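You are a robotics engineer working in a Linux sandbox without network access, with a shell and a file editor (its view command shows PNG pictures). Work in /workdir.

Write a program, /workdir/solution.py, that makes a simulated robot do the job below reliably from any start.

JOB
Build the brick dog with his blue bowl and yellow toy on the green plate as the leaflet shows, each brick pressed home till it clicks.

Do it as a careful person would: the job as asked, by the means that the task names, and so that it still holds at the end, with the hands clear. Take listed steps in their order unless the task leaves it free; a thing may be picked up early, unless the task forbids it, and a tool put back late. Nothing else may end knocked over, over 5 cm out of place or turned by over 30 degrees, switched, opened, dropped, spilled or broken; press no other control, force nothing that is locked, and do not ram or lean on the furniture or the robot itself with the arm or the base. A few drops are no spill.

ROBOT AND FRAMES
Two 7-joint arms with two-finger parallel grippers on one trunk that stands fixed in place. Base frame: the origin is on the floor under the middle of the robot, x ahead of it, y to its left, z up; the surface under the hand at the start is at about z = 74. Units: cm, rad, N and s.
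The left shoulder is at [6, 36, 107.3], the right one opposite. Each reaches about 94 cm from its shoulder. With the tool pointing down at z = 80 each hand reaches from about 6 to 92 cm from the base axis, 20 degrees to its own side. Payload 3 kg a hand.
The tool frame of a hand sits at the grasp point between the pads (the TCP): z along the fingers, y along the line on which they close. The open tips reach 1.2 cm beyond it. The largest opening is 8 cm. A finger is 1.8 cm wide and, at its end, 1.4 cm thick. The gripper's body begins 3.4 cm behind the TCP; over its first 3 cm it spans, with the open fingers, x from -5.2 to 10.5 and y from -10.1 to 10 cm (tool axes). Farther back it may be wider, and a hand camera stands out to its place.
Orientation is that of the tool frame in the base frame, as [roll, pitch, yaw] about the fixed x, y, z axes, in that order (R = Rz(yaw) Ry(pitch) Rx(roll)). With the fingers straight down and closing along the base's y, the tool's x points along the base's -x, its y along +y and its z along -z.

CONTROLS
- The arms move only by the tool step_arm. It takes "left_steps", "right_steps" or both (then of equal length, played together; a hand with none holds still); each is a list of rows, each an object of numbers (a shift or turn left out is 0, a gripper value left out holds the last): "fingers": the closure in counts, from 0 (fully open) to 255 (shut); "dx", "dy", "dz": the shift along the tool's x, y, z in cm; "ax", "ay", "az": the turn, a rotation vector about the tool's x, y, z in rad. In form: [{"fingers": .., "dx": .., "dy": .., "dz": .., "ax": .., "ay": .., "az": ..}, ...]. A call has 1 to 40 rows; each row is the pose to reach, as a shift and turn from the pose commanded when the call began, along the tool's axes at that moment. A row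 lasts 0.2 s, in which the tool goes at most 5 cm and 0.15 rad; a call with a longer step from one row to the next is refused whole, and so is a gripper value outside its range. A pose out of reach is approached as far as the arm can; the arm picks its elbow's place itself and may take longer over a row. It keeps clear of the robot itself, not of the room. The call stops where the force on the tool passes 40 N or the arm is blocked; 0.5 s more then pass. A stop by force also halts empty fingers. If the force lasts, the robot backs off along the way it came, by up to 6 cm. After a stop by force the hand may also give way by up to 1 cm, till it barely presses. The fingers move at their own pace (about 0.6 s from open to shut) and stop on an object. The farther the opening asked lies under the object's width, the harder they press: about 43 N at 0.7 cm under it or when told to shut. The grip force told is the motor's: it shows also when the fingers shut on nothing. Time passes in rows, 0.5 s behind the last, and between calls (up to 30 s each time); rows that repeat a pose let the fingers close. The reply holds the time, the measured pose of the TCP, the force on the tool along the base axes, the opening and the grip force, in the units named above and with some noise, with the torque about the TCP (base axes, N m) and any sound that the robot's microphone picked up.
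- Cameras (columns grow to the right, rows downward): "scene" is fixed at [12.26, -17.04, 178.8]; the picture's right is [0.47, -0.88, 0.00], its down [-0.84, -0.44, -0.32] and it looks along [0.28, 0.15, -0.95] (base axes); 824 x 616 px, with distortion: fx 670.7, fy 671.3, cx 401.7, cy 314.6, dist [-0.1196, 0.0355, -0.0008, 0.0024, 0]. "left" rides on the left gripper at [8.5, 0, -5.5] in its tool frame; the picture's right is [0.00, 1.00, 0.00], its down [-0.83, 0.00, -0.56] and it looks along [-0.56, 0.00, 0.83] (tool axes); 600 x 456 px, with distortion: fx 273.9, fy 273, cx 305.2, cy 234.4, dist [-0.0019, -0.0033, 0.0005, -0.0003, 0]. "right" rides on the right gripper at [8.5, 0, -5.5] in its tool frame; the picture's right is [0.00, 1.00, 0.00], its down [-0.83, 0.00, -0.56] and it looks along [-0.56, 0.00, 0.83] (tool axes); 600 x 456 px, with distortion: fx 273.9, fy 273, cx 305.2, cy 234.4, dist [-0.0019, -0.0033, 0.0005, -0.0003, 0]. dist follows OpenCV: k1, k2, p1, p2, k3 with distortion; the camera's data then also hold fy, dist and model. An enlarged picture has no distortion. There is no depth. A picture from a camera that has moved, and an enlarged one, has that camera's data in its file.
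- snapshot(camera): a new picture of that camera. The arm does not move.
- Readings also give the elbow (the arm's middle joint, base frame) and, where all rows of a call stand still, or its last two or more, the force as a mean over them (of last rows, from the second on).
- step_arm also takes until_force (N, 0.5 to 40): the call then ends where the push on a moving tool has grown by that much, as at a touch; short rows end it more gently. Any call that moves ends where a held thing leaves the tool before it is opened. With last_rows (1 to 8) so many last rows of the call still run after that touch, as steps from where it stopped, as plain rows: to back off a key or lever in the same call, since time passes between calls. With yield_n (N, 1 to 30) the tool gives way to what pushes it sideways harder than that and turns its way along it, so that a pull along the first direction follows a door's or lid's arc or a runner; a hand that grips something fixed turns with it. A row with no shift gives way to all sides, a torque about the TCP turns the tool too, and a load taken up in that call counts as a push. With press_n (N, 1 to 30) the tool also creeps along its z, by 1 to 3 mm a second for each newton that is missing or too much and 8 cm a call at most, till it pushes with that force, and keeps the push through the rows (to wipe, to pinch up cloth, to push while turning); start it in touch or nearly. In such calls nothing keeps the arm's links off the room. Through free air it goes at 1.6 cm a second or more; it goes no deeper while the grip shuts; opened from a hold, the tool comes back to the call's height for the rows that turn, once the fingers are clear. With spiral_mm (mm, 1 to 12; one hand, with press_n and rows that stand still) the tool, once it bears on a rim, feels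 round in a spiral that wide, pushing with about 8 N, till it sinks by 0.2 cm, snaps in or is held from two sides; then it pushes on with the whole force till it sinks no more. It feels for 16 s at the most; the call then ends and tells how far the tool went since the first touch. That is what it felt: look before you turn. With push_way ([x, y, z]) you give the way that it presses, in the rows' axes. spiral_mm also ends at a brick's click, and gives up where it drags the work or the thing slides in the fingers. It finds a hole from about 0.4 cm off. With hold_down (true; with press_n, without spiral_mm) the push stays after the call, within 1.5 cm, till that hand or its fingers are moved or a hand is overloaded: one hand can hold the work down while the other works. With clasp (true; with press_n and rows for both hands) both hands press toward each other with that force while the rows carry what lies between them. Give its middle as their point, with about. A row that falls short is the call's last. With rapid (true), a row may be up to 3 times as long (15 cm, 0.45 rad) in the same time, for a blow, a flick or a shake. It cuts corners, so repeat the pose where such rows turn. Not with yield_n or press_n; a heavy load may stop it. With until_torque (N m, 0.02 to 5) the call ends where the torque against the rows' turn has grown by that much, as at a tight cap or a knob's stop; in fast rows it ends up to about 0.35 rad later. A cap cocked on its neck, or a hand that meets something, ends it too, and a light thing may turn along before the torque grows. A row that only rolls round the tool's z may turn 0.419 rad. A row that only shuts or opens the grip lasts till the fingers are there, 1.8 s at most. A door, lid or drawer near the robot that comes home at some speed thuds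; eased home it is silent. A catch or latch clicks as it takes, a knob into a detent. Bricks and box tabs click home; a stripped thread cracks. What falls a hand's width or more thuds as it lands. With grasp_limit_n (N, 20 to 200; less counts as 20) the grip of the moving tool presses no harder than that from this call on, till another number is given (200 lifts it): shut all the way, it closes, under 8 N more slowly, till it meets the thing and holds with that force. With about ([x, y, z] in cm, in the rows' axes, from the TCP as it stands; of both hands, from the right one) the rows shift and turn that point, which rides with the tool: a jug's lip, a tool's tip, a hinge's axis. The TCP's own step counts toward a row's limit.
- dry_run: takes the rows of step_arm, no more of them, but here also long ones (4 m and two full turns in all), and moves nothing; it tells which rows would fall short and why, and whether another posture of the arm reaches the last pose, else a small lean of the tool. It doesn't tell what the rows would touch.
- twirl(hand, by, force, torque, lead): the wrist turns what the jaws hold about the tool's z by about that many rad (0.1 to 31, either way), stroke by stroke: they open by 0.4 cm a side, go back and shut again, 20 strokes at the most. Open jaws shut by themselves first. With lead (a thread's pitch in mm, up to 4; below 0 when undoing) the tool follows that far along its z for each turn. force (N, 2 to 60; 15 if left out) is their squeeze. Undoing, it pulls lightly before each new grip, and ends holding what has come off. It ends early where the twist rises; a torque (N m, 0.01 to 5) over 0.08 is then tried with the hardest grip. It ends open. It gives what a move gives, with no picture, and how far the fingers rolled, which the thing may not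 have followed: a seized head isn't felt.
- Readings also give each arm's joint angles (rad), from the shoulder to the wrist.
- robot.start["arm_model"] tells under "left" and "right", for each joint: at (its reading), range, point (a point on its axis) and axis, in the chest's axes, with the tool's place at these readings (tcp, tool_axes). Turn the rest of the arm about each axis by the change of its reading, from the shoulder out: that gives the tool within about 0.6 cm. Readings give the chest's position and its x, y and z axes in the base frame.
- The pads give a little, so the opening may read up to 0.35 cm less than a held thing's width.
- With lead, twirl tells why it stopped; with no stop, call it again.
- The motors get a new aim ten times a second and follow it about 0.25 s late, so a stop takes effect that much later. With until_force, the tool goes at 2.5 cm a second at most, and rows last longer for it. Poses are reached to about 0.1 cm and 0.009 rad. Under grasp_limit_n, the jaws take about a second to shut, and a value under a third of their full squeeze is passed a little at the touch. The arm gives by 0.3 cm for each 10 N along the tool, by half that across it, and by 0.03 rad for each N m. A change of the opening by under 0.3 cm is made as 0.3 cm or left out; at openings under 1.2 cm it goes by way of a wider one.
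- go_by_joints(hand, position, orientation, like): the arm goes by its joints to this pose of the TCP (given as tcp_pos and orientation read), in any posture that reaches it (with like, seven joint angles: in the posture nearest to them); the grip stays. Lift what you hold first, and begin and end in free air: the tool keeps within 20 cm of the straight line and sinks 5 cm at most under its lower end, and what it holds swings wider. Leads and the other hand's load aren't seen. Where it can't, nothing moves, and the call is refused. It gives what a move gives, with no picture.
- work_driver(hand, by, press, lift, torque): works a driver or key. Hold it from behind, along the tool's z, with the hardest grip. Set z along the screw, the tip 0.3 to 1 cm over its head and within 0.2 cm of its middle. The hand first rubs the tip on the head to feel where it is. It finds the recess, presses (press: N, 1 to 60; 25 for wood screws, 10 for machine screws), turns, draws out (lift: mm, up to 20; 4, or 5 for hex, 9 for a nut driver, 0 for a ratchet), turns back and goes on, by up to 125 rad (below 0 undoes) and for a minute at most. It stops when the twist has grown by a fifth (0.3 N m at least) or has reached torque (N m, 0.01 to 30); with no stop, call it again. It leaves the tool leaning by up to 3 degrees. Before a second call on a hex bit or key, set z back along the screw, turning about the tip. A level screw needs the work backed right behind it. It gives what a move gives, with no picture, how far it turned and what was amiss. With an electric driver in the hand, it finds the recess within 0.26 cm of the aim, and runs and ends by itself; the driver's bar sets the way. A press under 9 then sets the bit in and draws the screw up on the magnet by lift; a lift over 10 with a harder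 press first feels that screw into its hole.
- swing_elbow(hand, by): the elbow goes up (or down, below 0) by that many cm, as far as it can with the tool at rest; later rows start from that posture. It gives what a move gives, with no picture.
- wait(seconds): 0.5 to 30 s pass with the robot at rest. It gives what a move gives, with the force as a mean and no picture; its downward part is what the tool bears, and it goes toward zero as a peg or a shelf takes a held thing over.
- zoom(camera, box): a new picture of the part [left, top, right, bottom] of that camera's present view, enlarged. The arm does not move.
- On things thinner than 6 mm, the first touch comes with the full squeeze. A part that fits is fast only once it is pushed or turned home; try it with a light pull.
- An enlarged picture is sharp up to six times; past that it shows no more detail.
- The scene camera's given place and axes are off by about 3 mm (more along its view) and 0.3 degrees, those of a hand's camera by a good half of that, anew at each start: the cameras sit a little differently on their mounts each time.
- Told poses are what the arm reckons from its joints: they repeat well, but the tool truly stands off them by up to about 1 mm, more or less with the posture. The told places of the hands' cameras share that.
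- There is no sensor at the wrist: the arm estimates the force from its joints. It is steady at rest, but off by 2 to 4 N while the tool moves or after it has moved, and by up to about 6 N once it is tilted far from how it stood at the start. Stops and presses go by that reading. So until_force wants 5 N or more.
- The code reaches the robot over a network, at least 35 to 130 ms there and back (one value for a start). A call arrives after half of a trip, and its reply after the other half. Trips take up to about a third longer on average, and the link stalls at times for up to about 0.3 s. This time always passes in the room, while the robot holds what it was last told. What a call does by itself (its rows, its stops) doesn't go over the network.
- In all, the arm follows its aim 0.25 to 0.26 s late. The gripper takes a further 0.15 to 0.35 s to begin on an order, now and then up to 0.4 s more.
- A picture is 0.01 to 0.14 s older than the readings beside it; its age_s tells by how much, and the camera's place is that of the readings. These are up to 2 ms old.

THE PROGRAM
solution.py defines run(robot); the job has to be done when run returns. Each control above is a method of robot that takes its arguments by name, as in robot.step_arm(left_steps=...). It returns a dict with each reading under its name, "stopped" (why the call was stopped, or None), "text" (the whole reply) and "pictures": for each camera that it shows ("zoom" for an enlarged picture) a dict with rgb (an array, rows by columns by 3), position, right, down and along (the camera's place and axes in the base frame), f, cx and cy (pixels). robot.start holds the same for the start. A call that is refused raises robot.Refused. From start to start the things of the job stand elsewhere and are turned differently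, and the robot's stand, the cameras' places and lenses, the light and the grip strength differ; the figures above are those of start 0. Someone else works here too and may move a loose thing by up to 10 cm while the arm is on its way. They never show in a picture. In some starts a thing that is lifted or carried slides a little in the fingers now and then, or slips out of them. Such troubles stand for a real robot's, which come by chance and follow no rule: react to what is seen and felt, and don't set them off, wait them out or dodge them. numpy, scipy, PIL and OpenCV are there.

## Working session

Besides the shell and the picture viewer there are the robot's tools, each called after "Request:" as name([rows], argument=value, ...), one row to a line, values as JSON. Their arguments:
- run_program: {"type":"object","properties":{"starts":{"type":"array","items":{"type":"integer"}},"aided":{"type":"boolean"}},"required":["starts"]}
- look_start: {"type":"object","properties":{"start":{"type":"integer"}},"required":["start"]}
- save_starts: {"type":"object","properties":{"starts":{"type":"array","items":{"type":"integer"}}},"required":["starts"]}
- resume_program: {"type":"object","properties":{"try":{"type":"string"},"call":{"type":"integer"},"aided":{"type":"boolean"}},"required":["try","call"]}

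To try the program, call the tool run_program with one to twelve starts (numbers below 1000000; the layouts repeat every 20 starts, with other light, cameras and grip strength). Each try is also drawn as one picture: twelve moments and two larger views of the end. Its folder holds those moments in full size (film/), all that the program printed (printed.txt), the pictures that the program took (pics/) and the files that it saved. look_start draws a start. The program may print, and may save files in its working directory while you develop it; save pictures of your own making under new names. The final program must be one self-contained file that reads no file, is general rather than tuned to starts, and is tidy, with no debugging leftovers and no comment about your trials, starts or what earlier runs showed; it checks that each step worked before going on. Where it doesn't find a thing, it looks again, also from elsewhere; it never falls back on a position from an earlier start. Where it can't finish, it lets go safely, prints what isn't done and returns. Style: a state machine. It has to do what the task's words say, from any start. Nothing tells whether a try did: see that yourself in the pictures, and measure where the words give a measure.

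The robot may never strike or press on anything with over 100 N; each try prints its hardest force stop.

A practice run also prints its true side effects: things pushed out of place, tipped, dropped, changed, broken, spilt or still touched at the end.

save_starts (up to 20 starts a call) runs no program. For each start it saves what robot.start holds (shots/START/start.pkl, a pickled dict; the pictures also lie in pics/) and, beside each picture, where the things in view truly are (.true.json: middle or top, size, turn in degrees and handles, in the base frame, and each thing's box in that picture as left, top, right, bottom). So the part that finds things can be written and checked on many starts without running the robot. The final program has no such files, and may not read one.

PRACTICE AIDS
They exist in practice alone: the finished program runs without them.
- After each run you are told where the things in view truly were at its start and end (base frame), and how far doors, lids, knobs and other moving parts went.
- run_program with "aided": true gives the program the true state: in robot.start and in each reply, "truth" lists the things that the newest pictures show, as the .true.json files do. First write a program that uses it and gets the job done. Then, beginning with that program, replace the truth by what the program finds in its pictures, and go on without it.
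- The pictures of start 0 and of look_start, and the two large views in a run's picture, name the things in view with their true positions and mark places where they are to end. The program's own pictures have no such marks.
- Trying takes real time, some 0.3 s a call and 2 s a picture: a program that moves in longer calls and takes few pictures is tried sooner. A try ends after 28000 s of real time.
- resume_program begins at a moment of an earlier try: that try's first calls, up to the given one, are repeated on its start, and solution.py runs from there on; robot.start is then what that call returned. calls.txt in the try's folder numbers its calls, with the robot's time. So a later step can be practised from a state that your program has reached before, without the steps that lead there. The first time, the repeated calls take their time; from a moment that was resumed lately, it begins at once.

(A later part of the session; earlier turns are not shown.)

View /workdir/work/m0.png

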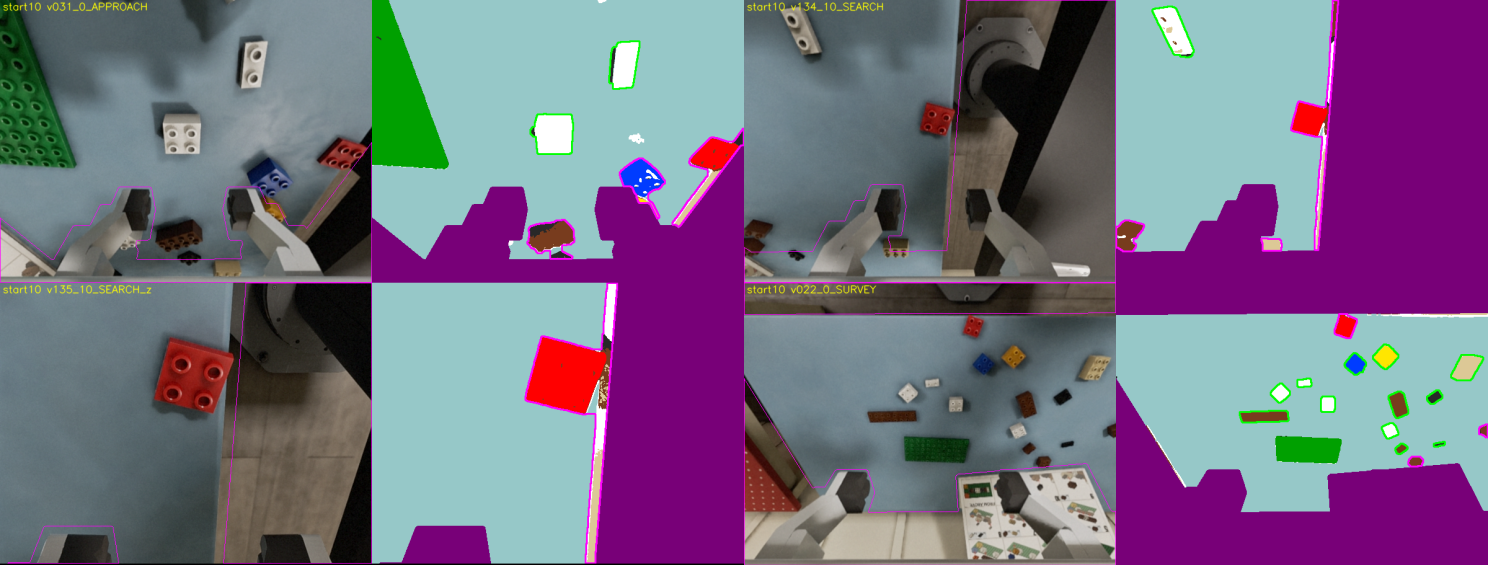

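```bash
cd /workdir && cat build.sh && wc -l src/*.py && cat src/a_base.py src/b_shape.py
```

```text
#!/bin/bash
# build.sh [final]
cd /workdir
if [ "$1" = final ]; then cat src/[a-y]_*.py > solution.py; else cat src/[a-z]_*.py > solution.py; fi
python -m py_compile solution.py && wc -l solution.py
  139 src/a_base.py
  118 src/b_shape.py
  176 src/c_view.py
  271 src/d_find.py
  118 src/e_model.py
  112 src/f_room.py
  198 src/g_arm.py
  110 src/h_plan.py
  502 src/i_job.py
   63 src/z_dev.py
 1807 total
"""Builds the brick dog, his bowl and his toy on the green plate.

Lengths are in cm, angles in rad, forces in N. Poses are 4x4 matrices.
"""
from collections import Counter, namedtuple
from enum import Enum, auto
from functools import lru_cache
from itertools import product

import cv2
import numpy as np
from scipy.ndimage import distance_transform_edt
from scipy.spatial.transform import Rotation

# ---------------------------------------------------------------- the kit and the leaflet

TABLE = 74.0
PITCH = 1.6
BRICK, PLATE = 1.92, 0.64
PLAY = 0.04
STUD_HEIGHT, STUD_RADIUS, HOLE_RADIUS = 0.425, 0.47, 0.289

# A kind of part: its studs along the dog, its studs across him and its height.
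Kind = namedtuple("Kind", "colour along across height")
# A part in the model: its first column and row on the plate, and the height of its underside.
Step = namedtuple("Step", "kind column row level")

BASE = Step(Kind("green", 12, 6, PLATE), 0, 0, 0.0)
STEPS = (
    Step(Kind("white", 2, 2, BRICK), 1, 2, PLATE),
    Step(Kind("white", 2, 2, BRICK), 7, 2, PLATE),
    Step(Kind("yellow", 2, 2, BRICK), 10, 0, PLATE),
    Step(Kind("blue", 2, 2, BRICK), 10, 4, PLATE),
    Step(Kind("orange", 2, 2, PLATE), 10, 4, PLATE + BRICK),
    Step(Kind("brown", 8, 2, PLATE), 1, 2, PLATE + BRICK),
    Step(Kind("brown", 4, 2, BRICK), 1, 2, 2 * PLATE + BRICK),
    Step(Kind("white", 2, 2, BRICK), 5, 2, 2 * PLATE + BRICK),
    Step(Kind("brown", 2, 2, BRICK), 7, 2, 2 * PLATE + BRICK),
    Step(Kind("black", 2, 2, PLATE), 3, 2, 2 * PLATE + 2 * BRICK),
    Step(Kind("red", 2, 2, PLATE), 7, 2, 2 * PLATE + 2 * BRICK),
    Step(Kind("brown", 1, 2, BRICK), 1, 2, 2 * PLATE + 2 * BRICK),
    Step(Kind("beige", 3, 2, BRICK), 7, 2, 3 * PLATE + 2 * BRICK),
    Step(Kind("white", 1, 2, PLATE), 1, 2, 2 * PLATE + 3 * BRICK),
    Step(Kind("black", 1, 2, PLATE), 9, 2, 3 * PLATE + 3 * BRICK),
    Step(Kind("brown", 2, 2, BRICK), 7, 2, 3 * PLATE + 3 * BRICK),
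    Step(Kind("black", 1, 2, BRICK), 7, 2, 3 * PLATE + 4 * BRICK),
)
# The nose sits on the snout's overhang, so a hard push on it levers the snout off.
SNOUT, NOSE = 12, 14
KINDS = tuple(dict.fromkeys(step.kind for step in STEPS))


def name_of(kind):
    small, large = sorted((kind.along, kind.across))
    return f"{kind.colour} {small}x{large} {'brick' if kind.height == BRICK else 'plate'}"


def size_of(kind):
    return np.array([kind.along * PITCH - PLAY, kind.across * PITCH - PLAY, kind.height])


def seat_of(step):
    """The middle of the part's underside, from the middle of the green plate's underside."""
    return np.array([(step.column + (step.kind.along - BASE.kind.along) / 2) * PITCH,
                     (step.row + (step.kind.across - BASE.kind.across) / 2) * PITCH, step.level])


# ---------------------------------------------------------------- poses

def pose_of(position=(0, 0, 0), turn=(0, 0, 0)):
    pose = np.eye(4)
    pose[:3, :3] = Rotation.from_rotvec(turn).as_matrix()
    pose[:3, 3] = position
    return pose


def flat_pose(x, y, z, yaw):
    return pose_of((x, y, z), (0, 0, yaw))


def inverse(pose):
    result = np.eye(4)
    result[:3, :3] = pose[:3, :3].T
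    result[:3, 3] = -pose[:3, :3].T @ pose[:3, 3]
    return result


def apply(pose, points):
    return np.asarray(points) @ pose[:3, :3].T + pose[:3, 3]


def offset(origin, pose):
    """The shift and the turn that lead from one pose to another, in the axes of the first."""
    relative = inverse(origin) @ pose
    return np.r_[relative[:3, 3], Rotation.from_matrix(relative[:3, :3]).as_rotvec()]


def moved(pose, change):
    return pose @ pose_of(change[:3], change[3:])


def shifted(pose, shift):
    return pose_of(shift) @ pose


def raised(pose, height):
    return shifted(pose, (0, 0, height))


def distance(pose, other):
    return float(np.linalg.norm(pose[:3, 3] - other[:3, 3]))


def yaw_of(pose):
    return float(np.arctan2(pose[1, 0], pose[0, 0]))


def levelled(pose):
    return flat_pose(*pose[:2, 3], TABLE, yaw_of(pose))


def hand_pose(position, heading, lean=0.0):
    """The tool pointing down, its camera looking along the heading; a lean above 0 lifts the camera."""
    return pose_of(position, (0, 0, heading)) @ pose_of(turn=(0, np.pi + lean, 0))


def heading_of(tool):
    return float(np.arctan2(-tool[0, 1], tool[1, 1]))


def wrap(angle, period=2 * np.pi):
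    return (angle + period / 2) % period - period / 2


def corners_of(low, high):
    return np.array([[x, y, z] for x in (low[0], high[0]) for y in (low[1], high[1])
                     for z in (low[2], high[2])], float)


# ---------------------------------------------------------------- shapes

def circle(count):
    angles = (np.arange(count) + 0.5) * 2 * np.pi / count
    return np.c_[np.cos(angles), np.sin(angles), np.zeros(count)]


class Shape:
    """Parts joined to one body, with points along the edges that a camera can see."""

    BOX, HOLE, RING = range(3)

    def __init__(self, parts):
        self.kinds = [kind for kind, _ in parts]
        self.boxes, studs, samples = [], [], []
        for index, (kind, seat) in enumerate(parts):
            size = size_of(kind) - [0, 0, PLAY]
            low = np.asarray(seat) - size * [0.5, 0.5, 0] + [0, 0, PLAY]
            self.boxes.append((low, low + size))
            own = np.array([[(i - (kind.along - 1) / 2) * PITCH, (j - (kind.across - 1) / 2) * PITCH, kind.height]
                            for i in range(kind.along) for j in range(kind.across)]) + seat
            studs.append(own)
            for points, tangents, sort in [*self._box_edges(low, size), *self._stud_edges(own)]:
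                samples.append(np.c_[points, tangents, np.tile((index, sort), (len(points), 1))])
        self.studs = np.concatenate(studs)
        samples = np.concatenate(samples)
        self.points, self.tangents = samples[:, :3], samples[:, 3:6]
        self.owner, self.sort = samples[:, 6].astype(int), samples[:, 7].astype(int)
        tops = self.studs[:, None] + circle(8) * STUD_RADIUS + [0, 0, STUD_HEIGHT - 0.02]
        self.outline = np.concatenate([*(corners_of(*box) for box in self.boxes), tops.reshape(-1, 3)])

    @classmethod
    def _box_edges(cls, low, size):
        for axis, way in enumerate(np.eye(3)):
            count = max(3, int(size[axis] / 0.16))
            run = np.outer((np.arange(count) + 0.5) / count * size[axis], way)
            for corner in np.unique(corners_of(low, low + size * (1 - way)), axis=0):
                yield corner + run, np.tile(way, (count, 1)), cls.BOX

    @classmethod
    def _stud_edges(cls, studs):
        spokes = circle(14)
        tangents = np.tile(np.cross([0, 0, 1], spokes), (len(studs), 1))
        for radius, rounding, sort in ((HOLE_RADIUS, 0, cls.HOLE), (STUD_RADIUS, 0.015, cls.RING)):
            points = studs[:, None] + spokes * radius + [0, 0, STUD_HEIGHT - rounding]
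            yield points.reshape(-1, 3), tangents, sort

    def hides(self, points, eye):
        """Which of the points the body hides from the eye; all in the body's frame."""
        rays = eye - points
        rays[np.abs(rays) < 1e-9] = 1e-9
        hidden = np.zeros(len(points), bool)
        for low, high in self.boxes:
            a, b = (low + 0.008 - points) / rays, (high - 0.008 - points) / rays
            hidden |= np.maximum(np.minimum(a, b).max(1), 0) < np.minimum(np.maximum(a, b).min(1), 1)
        left = np.flatnonzero(~hidden)
        start, ray = points[left, None], rays[left, None]
        a = (self.studs[:, 2] - start[..., 2]) / ray[..., 2]
        b = a + (STUD_HEIGHT - 0.02) / ray[..., 2]
        first, last = np.maximum(np.minimum(a, b), 0), np.minimum(np.maximum(a, b), 1)
        to_stud = self.studs[:, :2] - start[..., :2]
        nearest = np.clip((to_stud * ray[..., :2]).sum(-1) / (ray[..., :2] ** 2).sum(-1), first, last)
        miss = np.linalg.norm(to_stud - nearest[..., None] * ray[..., :2], axis=-1)
        hidden[left] = ((first < last) & (miss < STUD_RADIUS)).any(1)
        return hidden


@lru_cache(maxsize=None)
def part_shape(kind):
    return Shape([(kind, np.zeros(3))])


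@lru_cache(maxsize=None)
def model_shape(count):
    """The green plate with the first so many parts on it."""
    return Shape([(step.kind, seat_of(step)) for step in (BASE, *STEPS[:count])])


def finger_boxes(opening):
    """The palm, the pads and the links between them, as boxes in the tool's frame."""
    half = opening / 2
    yield corners_of((-2.5, -10.5, -5.0), (2.6, 10.5, -3.15))
    for side in (-1, 1):
        yield corners_of((-1.0, side * (half - 0.12), -0.6), (0.95, side * (half + 1.6), 1.22))
        yield corners_of((-1.05, side * (half + 0.6), -1.6), (1.05, side * (half + 2.1), 0.0))
        yield corners_of((-1.15, side * (half + 0.4), -3.4), (1.15, side * (half + 2.8), -1.2))


def box_points(low, high, step=0.7):
    """Points all over the faces of a box."""
    axes = [np.linspace(a, b, int(abs(b - a) / step) + 2) for a, b in zip(low, high)]
    grid = np.stack(np.meshgrid(*axes, indexing="ij"), -1)
    outer = np.ones(grid.shape[:3], bool)
    outer[1:-1, 1:-1, 1:-1] = False
    return grid[outer]


HAND_BODY = np.concatenate([
    box_points((-2.4, -10.3, -7.0), (2.4, 10.3, -3.4)),
    box_points((-3.3, -10.3, -11.0), (3.3, 10.3, -7.0), 1.5),
    box_points((-5.3, -1.9, -8.0), (-2.4, 1.9, -4.0)),
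    box_points((2.4, -1.5, -10.0), (10.8, 1.5, -4.3)),
    *(circle(40) * radius + [0, 0, z] for radius, z in ((10.0, -11.0), (10.0, -16.0), (7.0, -22.0))),
])
FINGERTIP = 1.2
FINGER = np.concatenate([
    box_points((-0.9, 0.0, -0.4), (0.9, 1.4, FINGERTIP), 0.45),
    box_points((-0.9, 0.0, -1.1), (0.9, 2.0, -0.7), 0.45),
    box_points((-1.1, 1.0, -3.4), (1.1, 2.6, -1.5)),
])


def hand_points(opening):
    """Points all over the hand, in the tool's frame."""
    finger = FINGER + [0, opening / 2, 0]
    return np.concatenate([HAND_BODY, finger, finger * [1, -1, 1]])
```

```bash
cd /workdir && cat src/c_view.py src/d_find.py
```

```text
# ---------------------------------------------------------------- pictures

class View:
    """A picture without distortion, with the pose of its camera and a mask of what is not to be used."""

    def __init__(self, picture, pose):
        rgb = np.ascontiguousarray(picture["rgb"])
        self.focal, self.middle = float(picture["f"]), np.array([picture["cx"], picture["cy"]], float)
        if picture.get("dist") is not None:
            ideal = np.array([[self.focal, 0, self.middle[0]], [0, self.focal, self.middle[1]], [0, 0, 1]])
            lens = ideal.copy()
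            lens[1, 1] = picture.get("fy", self.focal)
            maps = cv2.initUndistortRectifyMap(lens, np.asarray(picture["dist"], float), None, ideal,
                                               rgb.shape[1::-1], cv2.CV_32FC1)
            rgb = cv2.remap(rgb, *maps, cv2.INTER_LINEAR, borderMode=cv2.BORDER_REPLICATE)
        self.rgb, self.pose = rgb, pose
        self.size = np.array(rgb.shape[1::-1])
        self.blocked = np.zeros(rgb.shape[:2], np.uint8)
        self.smooth = cv2.GaussianBlur(rgb.astype(np.float32), (0, 0), 0.9)

    @property
    def eye(self):
        return self.pose[:3, 3]

    def project(self, points):
        local = apply(inverse(self.pose), points)
        return self.middle + self.focal * local[..., :2] / np.maximum(local[..., 2:], 0.5)

    def on_level(self, pixels, z):
        """Where the rays through these pixels meet a level plane."""
        flat = (np.asarray(pixels, float) - self.middle) / self.focal
        rays = np.concatenate([flat, np.ones_like(flat[..., :1])], -1) @ self.pose[:3, :3].T
        return self.eye + rays * (z - self.eye[2]) / np.minimum(rays[..., 2:], -0.02)

    def scale_at(self, point):
        """Pixels to a centimetre at that point."""
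        return self.focal / max(1.0, self.depths(point))

    def silhouette(self, points, grow=0):
        mask = np.zeros_like(self.blocked)
        hull = cv2.convexHull(np.clip(self.project(points), -60000, 60000).astype(np.float32))
        hull = np.round(hull * 8).astype(np.int32)
        cv2.fillConvexPoly(mask, hull, 1, shift=3)
        if grow:
            cv2.polylines(mask, [hull], True, 1, 2 * grow + 1, shift=3)
        return mask

    def depths(self, points):
        return apply(inverse(self.pose), points)[..., 2]

    def silhouette_ahead(self, corners, grow=0):
        """The silhouette of a convex body that may reach behind the camera."""
        depths = self.depths(corners) - 4.0
        ahead, behind = depths > 0, depths <= 0
        shares = depths[ahead, None] / (depths[ahead, None] - depths[behind])
        cuts = corners[ahead, None] + shares[..., None] * (corners[behind] - corners[ahead, None])
        points = np.concatenate([corners[ahead], cuts.reshape(-1, 3)])
        return self.silhouette(points, grow) if len(points) > 2 else np.zeros_like(self.blocked)

    def block(self, points, grow=2):
        self.blocked |= self.silhouette(points, grow)

    def shows(self, pixels, margin=3):
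        inside = ((pixels >= margin) & (pixels < self.size - 1 - margin)).all(-1)
        columns, rows = np.moveaxis(np.clip(np.round(pixels), 0, self.size - 1).astype(int), -1, 0)
        return inside & (self.blocked[rows, columns] == 0)

    def shows_whole(self, mask):
        """Whether next to nothing of the patch can be cut off."""
        wider = cv2.dilate(np.pad(np.uint8(mask), 4), np.ones((7, 7), np.uint8))
        return self.shows(pixels_of(wider > cv2.erode(wider, None)) - 4, 0).mean() > 0.9

    def sample(self, image, pixels):
        return cv2.remap(image, pixels.astype(np.float32), None, cv2.INTER_LINEAR, borderMode=cv2.BORDER_REPLICATE)


def camera_pose(picture):
    pose = np.eye(4)
    axes = np.column_stack([picture["right"], picture["down"], picture["along"]])
    pose[:3, :3] = Rotation.from_matrix(axes).as_matrix()
    pose[:3, 3] = picture["position"]
    return pose


# ---------------------------------------------------------------- fitting a shape to the edges in pictures

Fit = namedtuple("Fit", "pose support count information")


class Edges:
    """The edge points of a shape that one view shows."""

    def __init__(self, view, shape, pose, owners=None, most=1500):
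        self.view = view
        chosen = np.flatnonzero(view.shows(view.project(apply(pose, shape.points))))
        if owners is not None:
            chosen = chosen[np.isin(shape.owner[chosen], owners)]
        chosen = chosen[~shape.hides(shape.points[chosen], apply(inverse(pose), view.eye))]
        if len(chosen) > most:
            chosen = chosen[np.linspace(0, len(chosen) - 1, most).astype(int)]
        self.points, self.tangents = shape.points[chosen], shape.tangents[chosen]
        self.owner, self.sort = shape.owner[chosen], shape.sort[chosen]
        self.scale = view.scale_at(apply(pose, self.points.mean(0))) if len(chosen) else 1.0

    def project(self, pose):
        """The points in the picture and the normals of their edges."""
        pixels = self.view.project(apply(pose, self.points))
        way = self.view.project(apply(pose, self.points + 0.01 * self.tangents)) - pixels
        way /= np.maximum(np.linalg.norm(way, axis=1, keepdims=True), 1e-9)
        return pixels, way[:, ::-1] * [1, -1]

    def slopes(self, pixels, normals, reach):
        """How steeply the colour changes along each normal, from -reach to reach pixels, and the grain there."""
        steps = np.arange(-reach - 1, reach + 2)
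        profile = self.view.sample(self.view.smooth, pixels[:, None] + steps[:, None] * normals[:, None])
        return np.linalg.norm(profile[:, 2:] - profile[:, :-2], axis=-1), 2.0 + 0.02 * profile[:, 1:-1].mean(-1)

    def match(self, pixels, normals, width):
        """For each point the distance to the likeliest edge within about that width, and its strength."""
        reach = int(np.ceil(2.2 * width)) + 1
        slopes, grain = self.slopes(pixels, normals, reach)
        steps = np.arange(-reach + 1, reach)
        inner = slopes[:, 1:-1]
        peaks = inner / grain[:, 1:-1] * ((inner >= slopes[:, :-2]) & (inner > slopes[:, 2:]))
        best = (np.sqrt(peaks) * np.exp(-0.5 * (steps / width) ** 2)).argmax(1)
        rows = np.arange(len(best))
        before, at, after = (slopes[rows, best + k] for k in range(3))
        between = np.clip(0.5 * (before - after) / np.minimum(before - 2 * at + after, -1e-6), -0.5, 0.5)
        strength = peaks[rows, best]
        return steps[best] + between, np.clip((strength - 0.8) / 2.5, 0, 1)

    def jacobian(self, pose, pixels, normals):
        return np.column_stack([
            ((self.view.project(apply(moved(pose, 1e-4 * unit), self.points)) - pixels) * normals).sum(1) / 1e-4
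            for unit in np.eye(6)])

    def agreement(self, pose):
        """For each point, from 0 to 1, how plainly the picture has an edge there."""
        tolerance = max(1.0, 0.035 * self.scale)
        miss, strength = self.match(*self.project(pose), 1.5 * tolerance)
        return strength * np.exp(-0.5 * (miss / tolerance) ** 2)


def fit_edges(views, shape, guess, spread, reach=0.25, prior=None):
    """Moves the shape from the guess till its edges lie on those in the views.

    spread: how far the pose may stand off the prior (the guess by default), along and about its own axes.
    """
    pose, prior = guess, guess if prior is None else prior
    stiffness = np.diag(1 / np.square(spread))
    information, sets = np.zeros((6, 6)), []
    for round_, width in enumerate(np.geomspace(reach, 0.025, 8)):
        if round_ in (0, 4):
            sets = [edges for edges in (Edges(view, shape, pose) for view in views) if len(edges.points) > 10]
        if not sets:
            return Fit(guess, 0.0, 0, information)
        slopes, misses, strengths, widths = [], [], [], []
        for edges in sets:
            pixels, normals = edges.project(pose)
            in_pixels = max(1.2, width * edges.scale)
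            miss, strength = edges.match(pixels, normals, in_pixels)
            slopes.append(edges.jacobian(pose, pixels, normals))
            misses.append(miss)
            strengths.append(strength)
            widths.append(np.full(len(miss), in_pixels))
        slopes, misses, strengths, widths = map(np.concatenate, (slopes, misses, strengths, widths))
        away, change = offset(prior, pose), np.zeros(6)
        for _ in range(4):
            weights = strengths / (1 + ((misses - slopes @ change) / (0.5 * widths)) ** 2) ** 2 / widths ** 2 / 4
            information = slopes.T @ (slopes * weights[:, None])
            change = np.linalg.solve(information + stiffness, slopes.T @ (weights * misses) - stiffness @ away)
        pose = moved(pose, change)
    agreement = np.concatenate([edges.agreement(pose) for edges in sets])
    return Fit(pose, float(agreement.mean()), len(agreement), information)


# ---------------------------------------------------------------- colours

# Each colour against the table's, in logarithms: red over green, blue over green, brightness. A colour is given
# as it looks in full light, in the shade and with a sheen on it.
COLOURS = {
    "white": [(0.21, -0.13, 0.4), (0.21, -0.13, -0.3)],
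    "black": [(0.21, -0.11, -2.3), (0.12, -0.06, -1.4)],
    "beige": [(0.3, -0.38, 0.3), (0.36, -0.52, -0.5)],
    "yellow": [(0.55, -1.4, -0.2), (0.68, -1.75, -1.0), (0.45, -0.9, 0.1)],
    "orange": [(0.95, -1.15, -0.35), (1.25, -1.35, -1.0), (0.7, -0.7, 0.05)],
    "brown": [(0.8, -0.65, -1.1), (0.68, -0.42, -1.9), (0.5, -0.33, -0.85)],
    "red": [(2.05, -0.23, -1.2), (1.4, -0.2, -1.7), (1.2, -0.18, -0.5)],
    "blue": [(-0.7, 0.78, -0.9), (-0.35, 0.8, -1.7), (-0.3, 0.4, -0.4)],
    "green": [(-1.05, -0.95, -1.0), (-0.6, -0.65, -1.8), (-0.35, -0.4, -0.4)],
}
COLOUR_NAMES = list(COLOURS)
COLOUR_WEIGHTS = np.float32([1.0, 1.0, 0.22])


def colour_distances(tints):
    """For each tint, how far it lies from each of the colours."""
    return np.stack([np.min([np.square((tints - np.float32(look)) * COLOUR_WEIGHTS).sum(-1) for look in looks], 0)
                     for looks in COLOURS.values()], -1) ** 0.5


class Tints:
    """A view's pixels against the table's colour: which show bare table, and the colours of the others."""

    def __init__(self, view, table_tint=None):
        self.view = view
        tone = np.log(view.smooth + 8)
        self.steepness = cv2.morphologyEx(tone, cv2.MORPH_GRADIENT, np.ones((5, 5), np.uint8)).max(-1)
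        tints = np.dstack([tone[..., 0] - tone[..., 1], tone[..., 2] - tone[..., 1], tone.mean(-1)])
        red, blue, light = np.moveaxis(tints, -1, 0)
        likely = (view.blocked == 0) & (light > 3.9) & (blue - red > 0.11) & (blue - red < 0.7) & (blue > -0.08)
        if table_tint is not None:
            likely &= np.hypot(red - table_tint[0], blue - table_tint[1]) < 0.1
        if likely.mean() > 0.02:
            table_tint = np.median(tints[likely], 0)
        self.table_tint = (-0.2, 0.08, 4.9) if table_tint is None else table_tint
        tints -= np.float32(self.table_tint)
        apart = np.hypot(red, blue)
        light -= self._smoothed(light, (apart < 0.07) & (light > -1.2) & (view.blocked == 0))
        self.tints = tints
        shadow = (light < -0.15) & (light > -1.0) & (apart < 0.11 - 0.14 * light)
        self.shady = (light < -0.5) & (light > -1.7) & (apart < 0.3)
        self.bare = ((apart < 0.115) & (light > -1.0) | shadow) & (view.blocked == 0)
        self.filled = cv2.morphologyEx((~self.bare & (view.blocked == 0)).astype(np.uint8), cv2.MORPH_OPEN,
                                       np.ones((3, 3), np.uint8)) > 0
        self.labels = np.full(view.blocked.shape, -1, np.int8)
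        self.labels[self.filled] = colour_distances(tints[self.filled]).argmin(-1)

    @staticmethod
    def _smoothed(values, known):
        small = [cv2.resize(np.float32(layer), None, fx=0.125, fy=0.125, interpolation=cv2.INTER_AREA)
                 for layer in (values * known, known)]
        total, weight = (cv2.GaussianBlur(layer, (0, 0), 3) + 0.02 * cv2.GaussianBlur(layer, (0, 0), 12)
                         for layer in small)
        return cv2.resize(total / (weight + 1e-4), values.shape[::-1])

    def of(self, colour):
        return self.labels == COLOUR_NAMES.index(colour)

    def blobs(self, wanted):
        """The connected patches that are no bare table, within a mask, each with its pixels to a centimetre."""
        size = int(0.5 * self.view.scale_at(self.view.on_level(self.view.size / 2, TABLE + 1))) | 1
        joined = cv2.morphologyEx(np.uint8(self.filled & wanted), cv2.MORPH_CLOSE, np.ones((size, size), np.uint8))
        count, labels, stats, middles = cv2.connectedComponentsWithStats(joined * wanted, connectivity=4)
        for index in range(1, count):
            scale = self.view.scale_at(self.view.on_level(middles[index], TABLE + 1))
            if stats[index, cv2.CC_STAT_AREA] > 1.5 * scale ** 2:
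                patch = filled_in(labels == index)
                thick = cv2.distanceTransform(np.pad(np.uint8(patch), 1), cv2.DIST_L2, 3).max() > 0.5 * scale + 0.5
                if thick and self.sharpness(patch) > 0.3 and self.of("green")[patch].mean() < 0.5:
                    yield patch, scale

    def sharpness(self, patch):
        """How abruptly the patch ends. Glare on the table fades out, a part does not."""
        rim = patch & (cv2.erode(np.uint8(patch), np.ones((3, 3), np.uint8)) == 0)
        rim &= cv2.dilate(self.view.blocked, np.ones((7, 7), np.uint8)) == 0
        return np.percentile(self.steepness[rim], 80) if rim.any() else 0.0

    def colour_cost(self, colour, mask):
        """How far the mask is from showing that colour. Glare whitens any part, so it takes more to pass as white."""
        misses = colour_distances(self.tints[mask])
        index = COLOUR_NAMES.index(colour)
        return float(np.percentile(misses[:, index] - 0.7 * misses.min(1), 70 if colour == "white" else 35))


def filled_in(mask):
    contours, _ = cv2.findContours(mask.astype(np.uint8), cv2.RETR_EXTERNAL, cv2.CHAIN_APPROX_SIMPLE)
    return cv2.drawContours(np.zeros(mask.shape, np.uint8), contours, -1, 1, cv2.FILLED) > 0


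def pixels_of(mask):
    return np.argwhere(mask)[:, ::-1].astype(float)


def hull_of(mask):
    return cv2.convexHull(cv2.findNonZero(np.uint8(mask)))[:, 0].astype(float)


# ---------------------------------------------------------------- loose parts

GRID = 0.1


class Thing:
    """Something that lies on the table: a part of a known kind, or, with no kind, a lump to keep clear of."""

    def __init__(self, kind, pose, outline, score=0.0):
        self.kind, self.pose, self.outline, self.score = kind, pose, outline, score
        self.inspected = False

    @property
    def centre(self):
        return (self.outline.min(0) + self.outline.max(0)) / 2

    @property
    def upright(self):
        return self.kind is not None and self.pose[2, 2] > 0.97


def part_at(kind, pose, score=1.0):
    return Thing(kind, pose, apply(pose, part_shape(kind).outline), score)


def rests_of(kind):
    """The ways a part can lie on a level surface through the origin, each with its period in yaw."""
    period = np.pi / 2 if kind.along == kind.across else np.pi
    ways = [((0, 0, 0), period), ((np.pi, 0, 0), period), ((np.pi / 2, 0, 0), 2 * np.pi)]
    if kind.along != kind.across:
        ways.append(((0, np.pi / 2, 0), 2 * np.pi))
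    for turn, period in ways:
        points = apply(pose_of(turn=turn), np.r_[part_shape(kind).outline, [[0, 0, 0]]])
        low, high = points.min(0), points.max(0)
        yield pose_of((-(low[0] + high[0]) / 2, -(low[1] + high[1]) / 2, -low[2]), turn), period


def doubled(ways):
    """Directions with their angles doubled, so that opposite ones agree, and their lengths squared."""
    return np.stack([ways[..., 0] ** 2 - ways[..., 1] ** 2, 2 * ways[..., 0] * ways[..., 1]], -1)


def edge_field(view, mask, level):
    """The edges round the mask as if they lay on a level plane: a grid of their directions, and its first corner."""
    foot = view.on_level(hull_of(mask), level)[:, :2]
    origin = foot.min(0) - 1.5
    cells = np.moveaxis(np.indices(np.int32(np.minimum(np.ptp(foot, axis=0) + 3, 30) / GRID)), 0, -1)
    pixels = view.project(np.dstack([origin + cells * GRID, np.full(cells.shape[:2], level)]))
    blur = 0.5 * GRID * view.scale_at(np.r_[foot.mean(0), level])
    tone = np.log(view.sample(cv2.GaussianBlur(view.smooth, (0, 0), blur), pixels) + 25)
    field = doubled(np.stack(np.gradient(tone, axis=(0, 1)), -1)).mean(2)
    near = cv2.dilate(view.sample(np.uint8(mask), pixels), np.ones((7, 7), np.uint8)) * view.shows(pixels)
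    return np.float32(field / (np.linalg.norm(field, axis=-1, keepdims=True) + 0.03 ** 2) * near[..., None]), origin


def sweep(view, mask, kind, rest, period):
    """Slides the part over the mask in every turn. Gives the pose in which its edges best meet those seen."""
    shape = part_shape(kind)
    level = TABLE + apply(rest, shape.outline)[:, 2].max() - 0.2
    field, origin = edge_field(view, mask, level)
    middle = origin + np.array(field.shape[:2]) * GRID / 2
    best, best_pose = 0.1, None
    for yaw in np.arange(0, period, 0.4 / np.linalg.norm(size_of(kind))):
        pose = flat_pose(*middle, TABLE, yaw) @ rest
        seen = ~shape.hides(shape.points, apply(inverse(pose), view.eye))
        places, ahead = (view.on_level(view.project(apply(pose, points[seen])), level)[:, :2]
                         for points in (shape.points, shape.points + 0.01 * shape.tangents))
        ways = (ahead - places) / np.maximum(np.linalg.norm(ahead - places, axis=1, keepdims=True), 1e-9)
        cells = np.int32(np.round((places - places.min(0)) / GRID))
        if (cells.max(0) < field.shape[:2]).all():
            template = np.zeros((*(cells.max(0) + 1), 2), np.float32)
            np.add.at(template, tuple(cells.T), -doubled(ways) / len(cells))
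            _, match, _, corner = cv2.minMaxLoc(cv2.matchTemplate(field, template, cv2.TM_CCORR))
            if match > best:
                best, best_pose = match, shifted(pose, (*(origin + np.array(corner[::-1]) * GRID - places.min(0)), 0))
    return best_pose


def appraise(tints, mask, kind, guess):
    """The part fitted to the picture, with a score for its edges, its colour and how much of the mask it covers."""
    view, shape, upward = tints.view, part_shape(kind), np.abs(guess[2, :3])
    fit = fit_edges([view], shape, guess, np.r_[0.4 - 0.3 * upward, 0.004 + 0.15 * upward], reach=0.15)
    part = part_at(kind, fit.pose, 0.0)
    edges = Edges(view, shape, fit.pose)
    own = (view.silhouette(part.outline) > 0) & (view.blocked == 0)
    if len(edges.points) > 20 and view.shows(view.project(part.outline)).mean() > 0.6:
        agreement, studs = edges.agreement(fit.pose), edges.sort != Shape.BOX
        plain = min(agreement[~studs].mean(), agreement[studs].mean() + 0.2) if part.upright else agreement.mean() - 0.1
        spill = (mask & ~own & tints.of(kind.colour) & ~tints.shady).sum() + 0.3 * (mask & ~own).sum()
        covered = (own.sum() - 0.5 * (own & ~mask).sum()) / (own.sum() + spill)
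        part.score = 0.7 * plain + 0.3 * covered - tints.colour_cost(kind.colour, own)
    return part


def recognise(tints, mask):
    """The part that best explains the mask or a piece of it, or None."""
    view = tints.view
    scale = view.scale_at(view.on_level(hull_of(mask).mean(0), TABLE + 1))
    areas = (colour_distances(tints.tints[mask]) < 0.3).sum(0) / scale ** 2
    kinds = [kind for kind in KINDS if areas[COLOUR_NAMES.index(kind.colour)] > 0.25 * kind.along * kind.across]
    parts = []
    for rests in (slice(0, 1), slice(1, None)):
        guesses = [(kind, sweep(view, mask, kind, *rest)) for kind in kinds for rest in list(rests_of(kind))[rests]]
        parts += [appraise(tints, mask, kind, guess) for kind, guess in guesses if guess is not None]
        if any(part.score > 0.62 for part in parts):
            break
    return max((part for part in parts if part.score > 0.5), key=lambda part: part.score, default=None)


def lump_of(view, mask):
    """Room enough for whatever the mask shows, if it is no higher than a brick."""
    foot = view.on_level(hull_of(mask), TABLE + 0.6)[:, :2]
    outline = np.concatenate([np.c_[foot, np.full(len(foot), z)] for z in (TABLE, TABLE + BRICK + STUD_HEIGHT)])
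    return Thing(None, flat_pose(*foot.mean(0), TABLE, 0), outline)


# ---------------------------------------------------------------- the table and the leaflet

class Plan:
    """What the views show of the table's top, on a grid in the base frame."""

    CELL, ORIGIN, SIZE = 0.25, np.array([10.0, -105.0]), (440, 800)

    def __init__(self, all_tints):
        cells = np.dstack(np.meshgrid(*(np.arange(n) for n in self.SIZE), indexing="ij"))
        self.places = np.dstack([self.ORIGIN + cells * self.CELL, np.full(self.SIZE, TABLE)])
        self.bare, self.white = np.zeros(self.SIZE, bool), np.zeros(self.SIZE, bool)
        for tints in all_tints:
            pixels = tints.view.project(self.places)
            seen = tints.view.shows(pixels)
            self.bare |= seen & (tints.view.sample(np.float32(tints.bare), pixels) > 0.5)
            self.white |= seen & (tints.view.sample(np.float32(tints.of("white")), pixels) > 0.5)
        self.bare = largest_patch(cv2.morphologyEx(np.uint8(self.bare), cv2.MORPH_OPEN, np.ones((5, 5), np.uint8)))

    def table(self):
        """The outline of the table."""
        return cv2.convexHull(np.float32(self.places[self.bare][:, :2]))[:, 0]

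    def leaflet(self):
        """The pose of the middle of the leaflet's lower edge, with x pointing behind it, or None."""
        inside = np.zeros(self.SIZE, np.uint8)
        cv2.fillConvexPoly(inside, np.int32((self.table() - self.ORIGIN) / self.CELL)[:, ::-1], 1)
        inside = cv2.erode(inside, np.ones((21, 21), np.uint8)) > 0
        paper = largest_patch(self.white & ~self.bare & inside)
        rim = self.places[paper & (cv2.dilate(np.uint8(self.bare), np.ones((3, 3), np.uint8)) > 0)][:, :2]
        if len(rim) < 60:
            return None
        best = (0,)
        for yaw in np.radians(np.arange(-55, 55, 0.5)):
            depth = rim @ [np.cos(yaw), np.sin(yaw)]
            counts = np.convolve(np.bincount(np.int32((depth - depth.min()) / 0.25)), np.ones(3), "same")
            best = max(best, (counts.max(), yaw, depth.min() + (counts.argmax() + 0.5) * 0.25))
        _, yaw, depth = best
        back, side = np.array([np.cos(yaw), np.sin(yaw)]), np.array([-np.sin(yaw), np.cos(yaw)])
        along = rim[np.abs(rim @ back - depth) < 0.8] @ side
        if np.ptp(along) < 25:
            return None
        return flat_pose(*(back * (depth - 0.6) + side * (along.min() + along.max()) / 2), TABLE, yaw)


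def largest_patch(mask):
    count, labels, stats, _ = cv2.connectedComponentsWithStats(np.uint8(mask))
    return labels == 1 + stats[1:, cv2.CC_STAT_AREA].argmax() if count > 1 else np.zeros(mask.shape, bool)


LEAFLET_SLOPE = 26.6 / 13.2
LEAFLET = np.array([[x, y, z] for x, z in ((0, 0), (13.2, 26.6), (19.5, 26.6), (19.5, 0)) for y in (-21.2, 21.2)])
```

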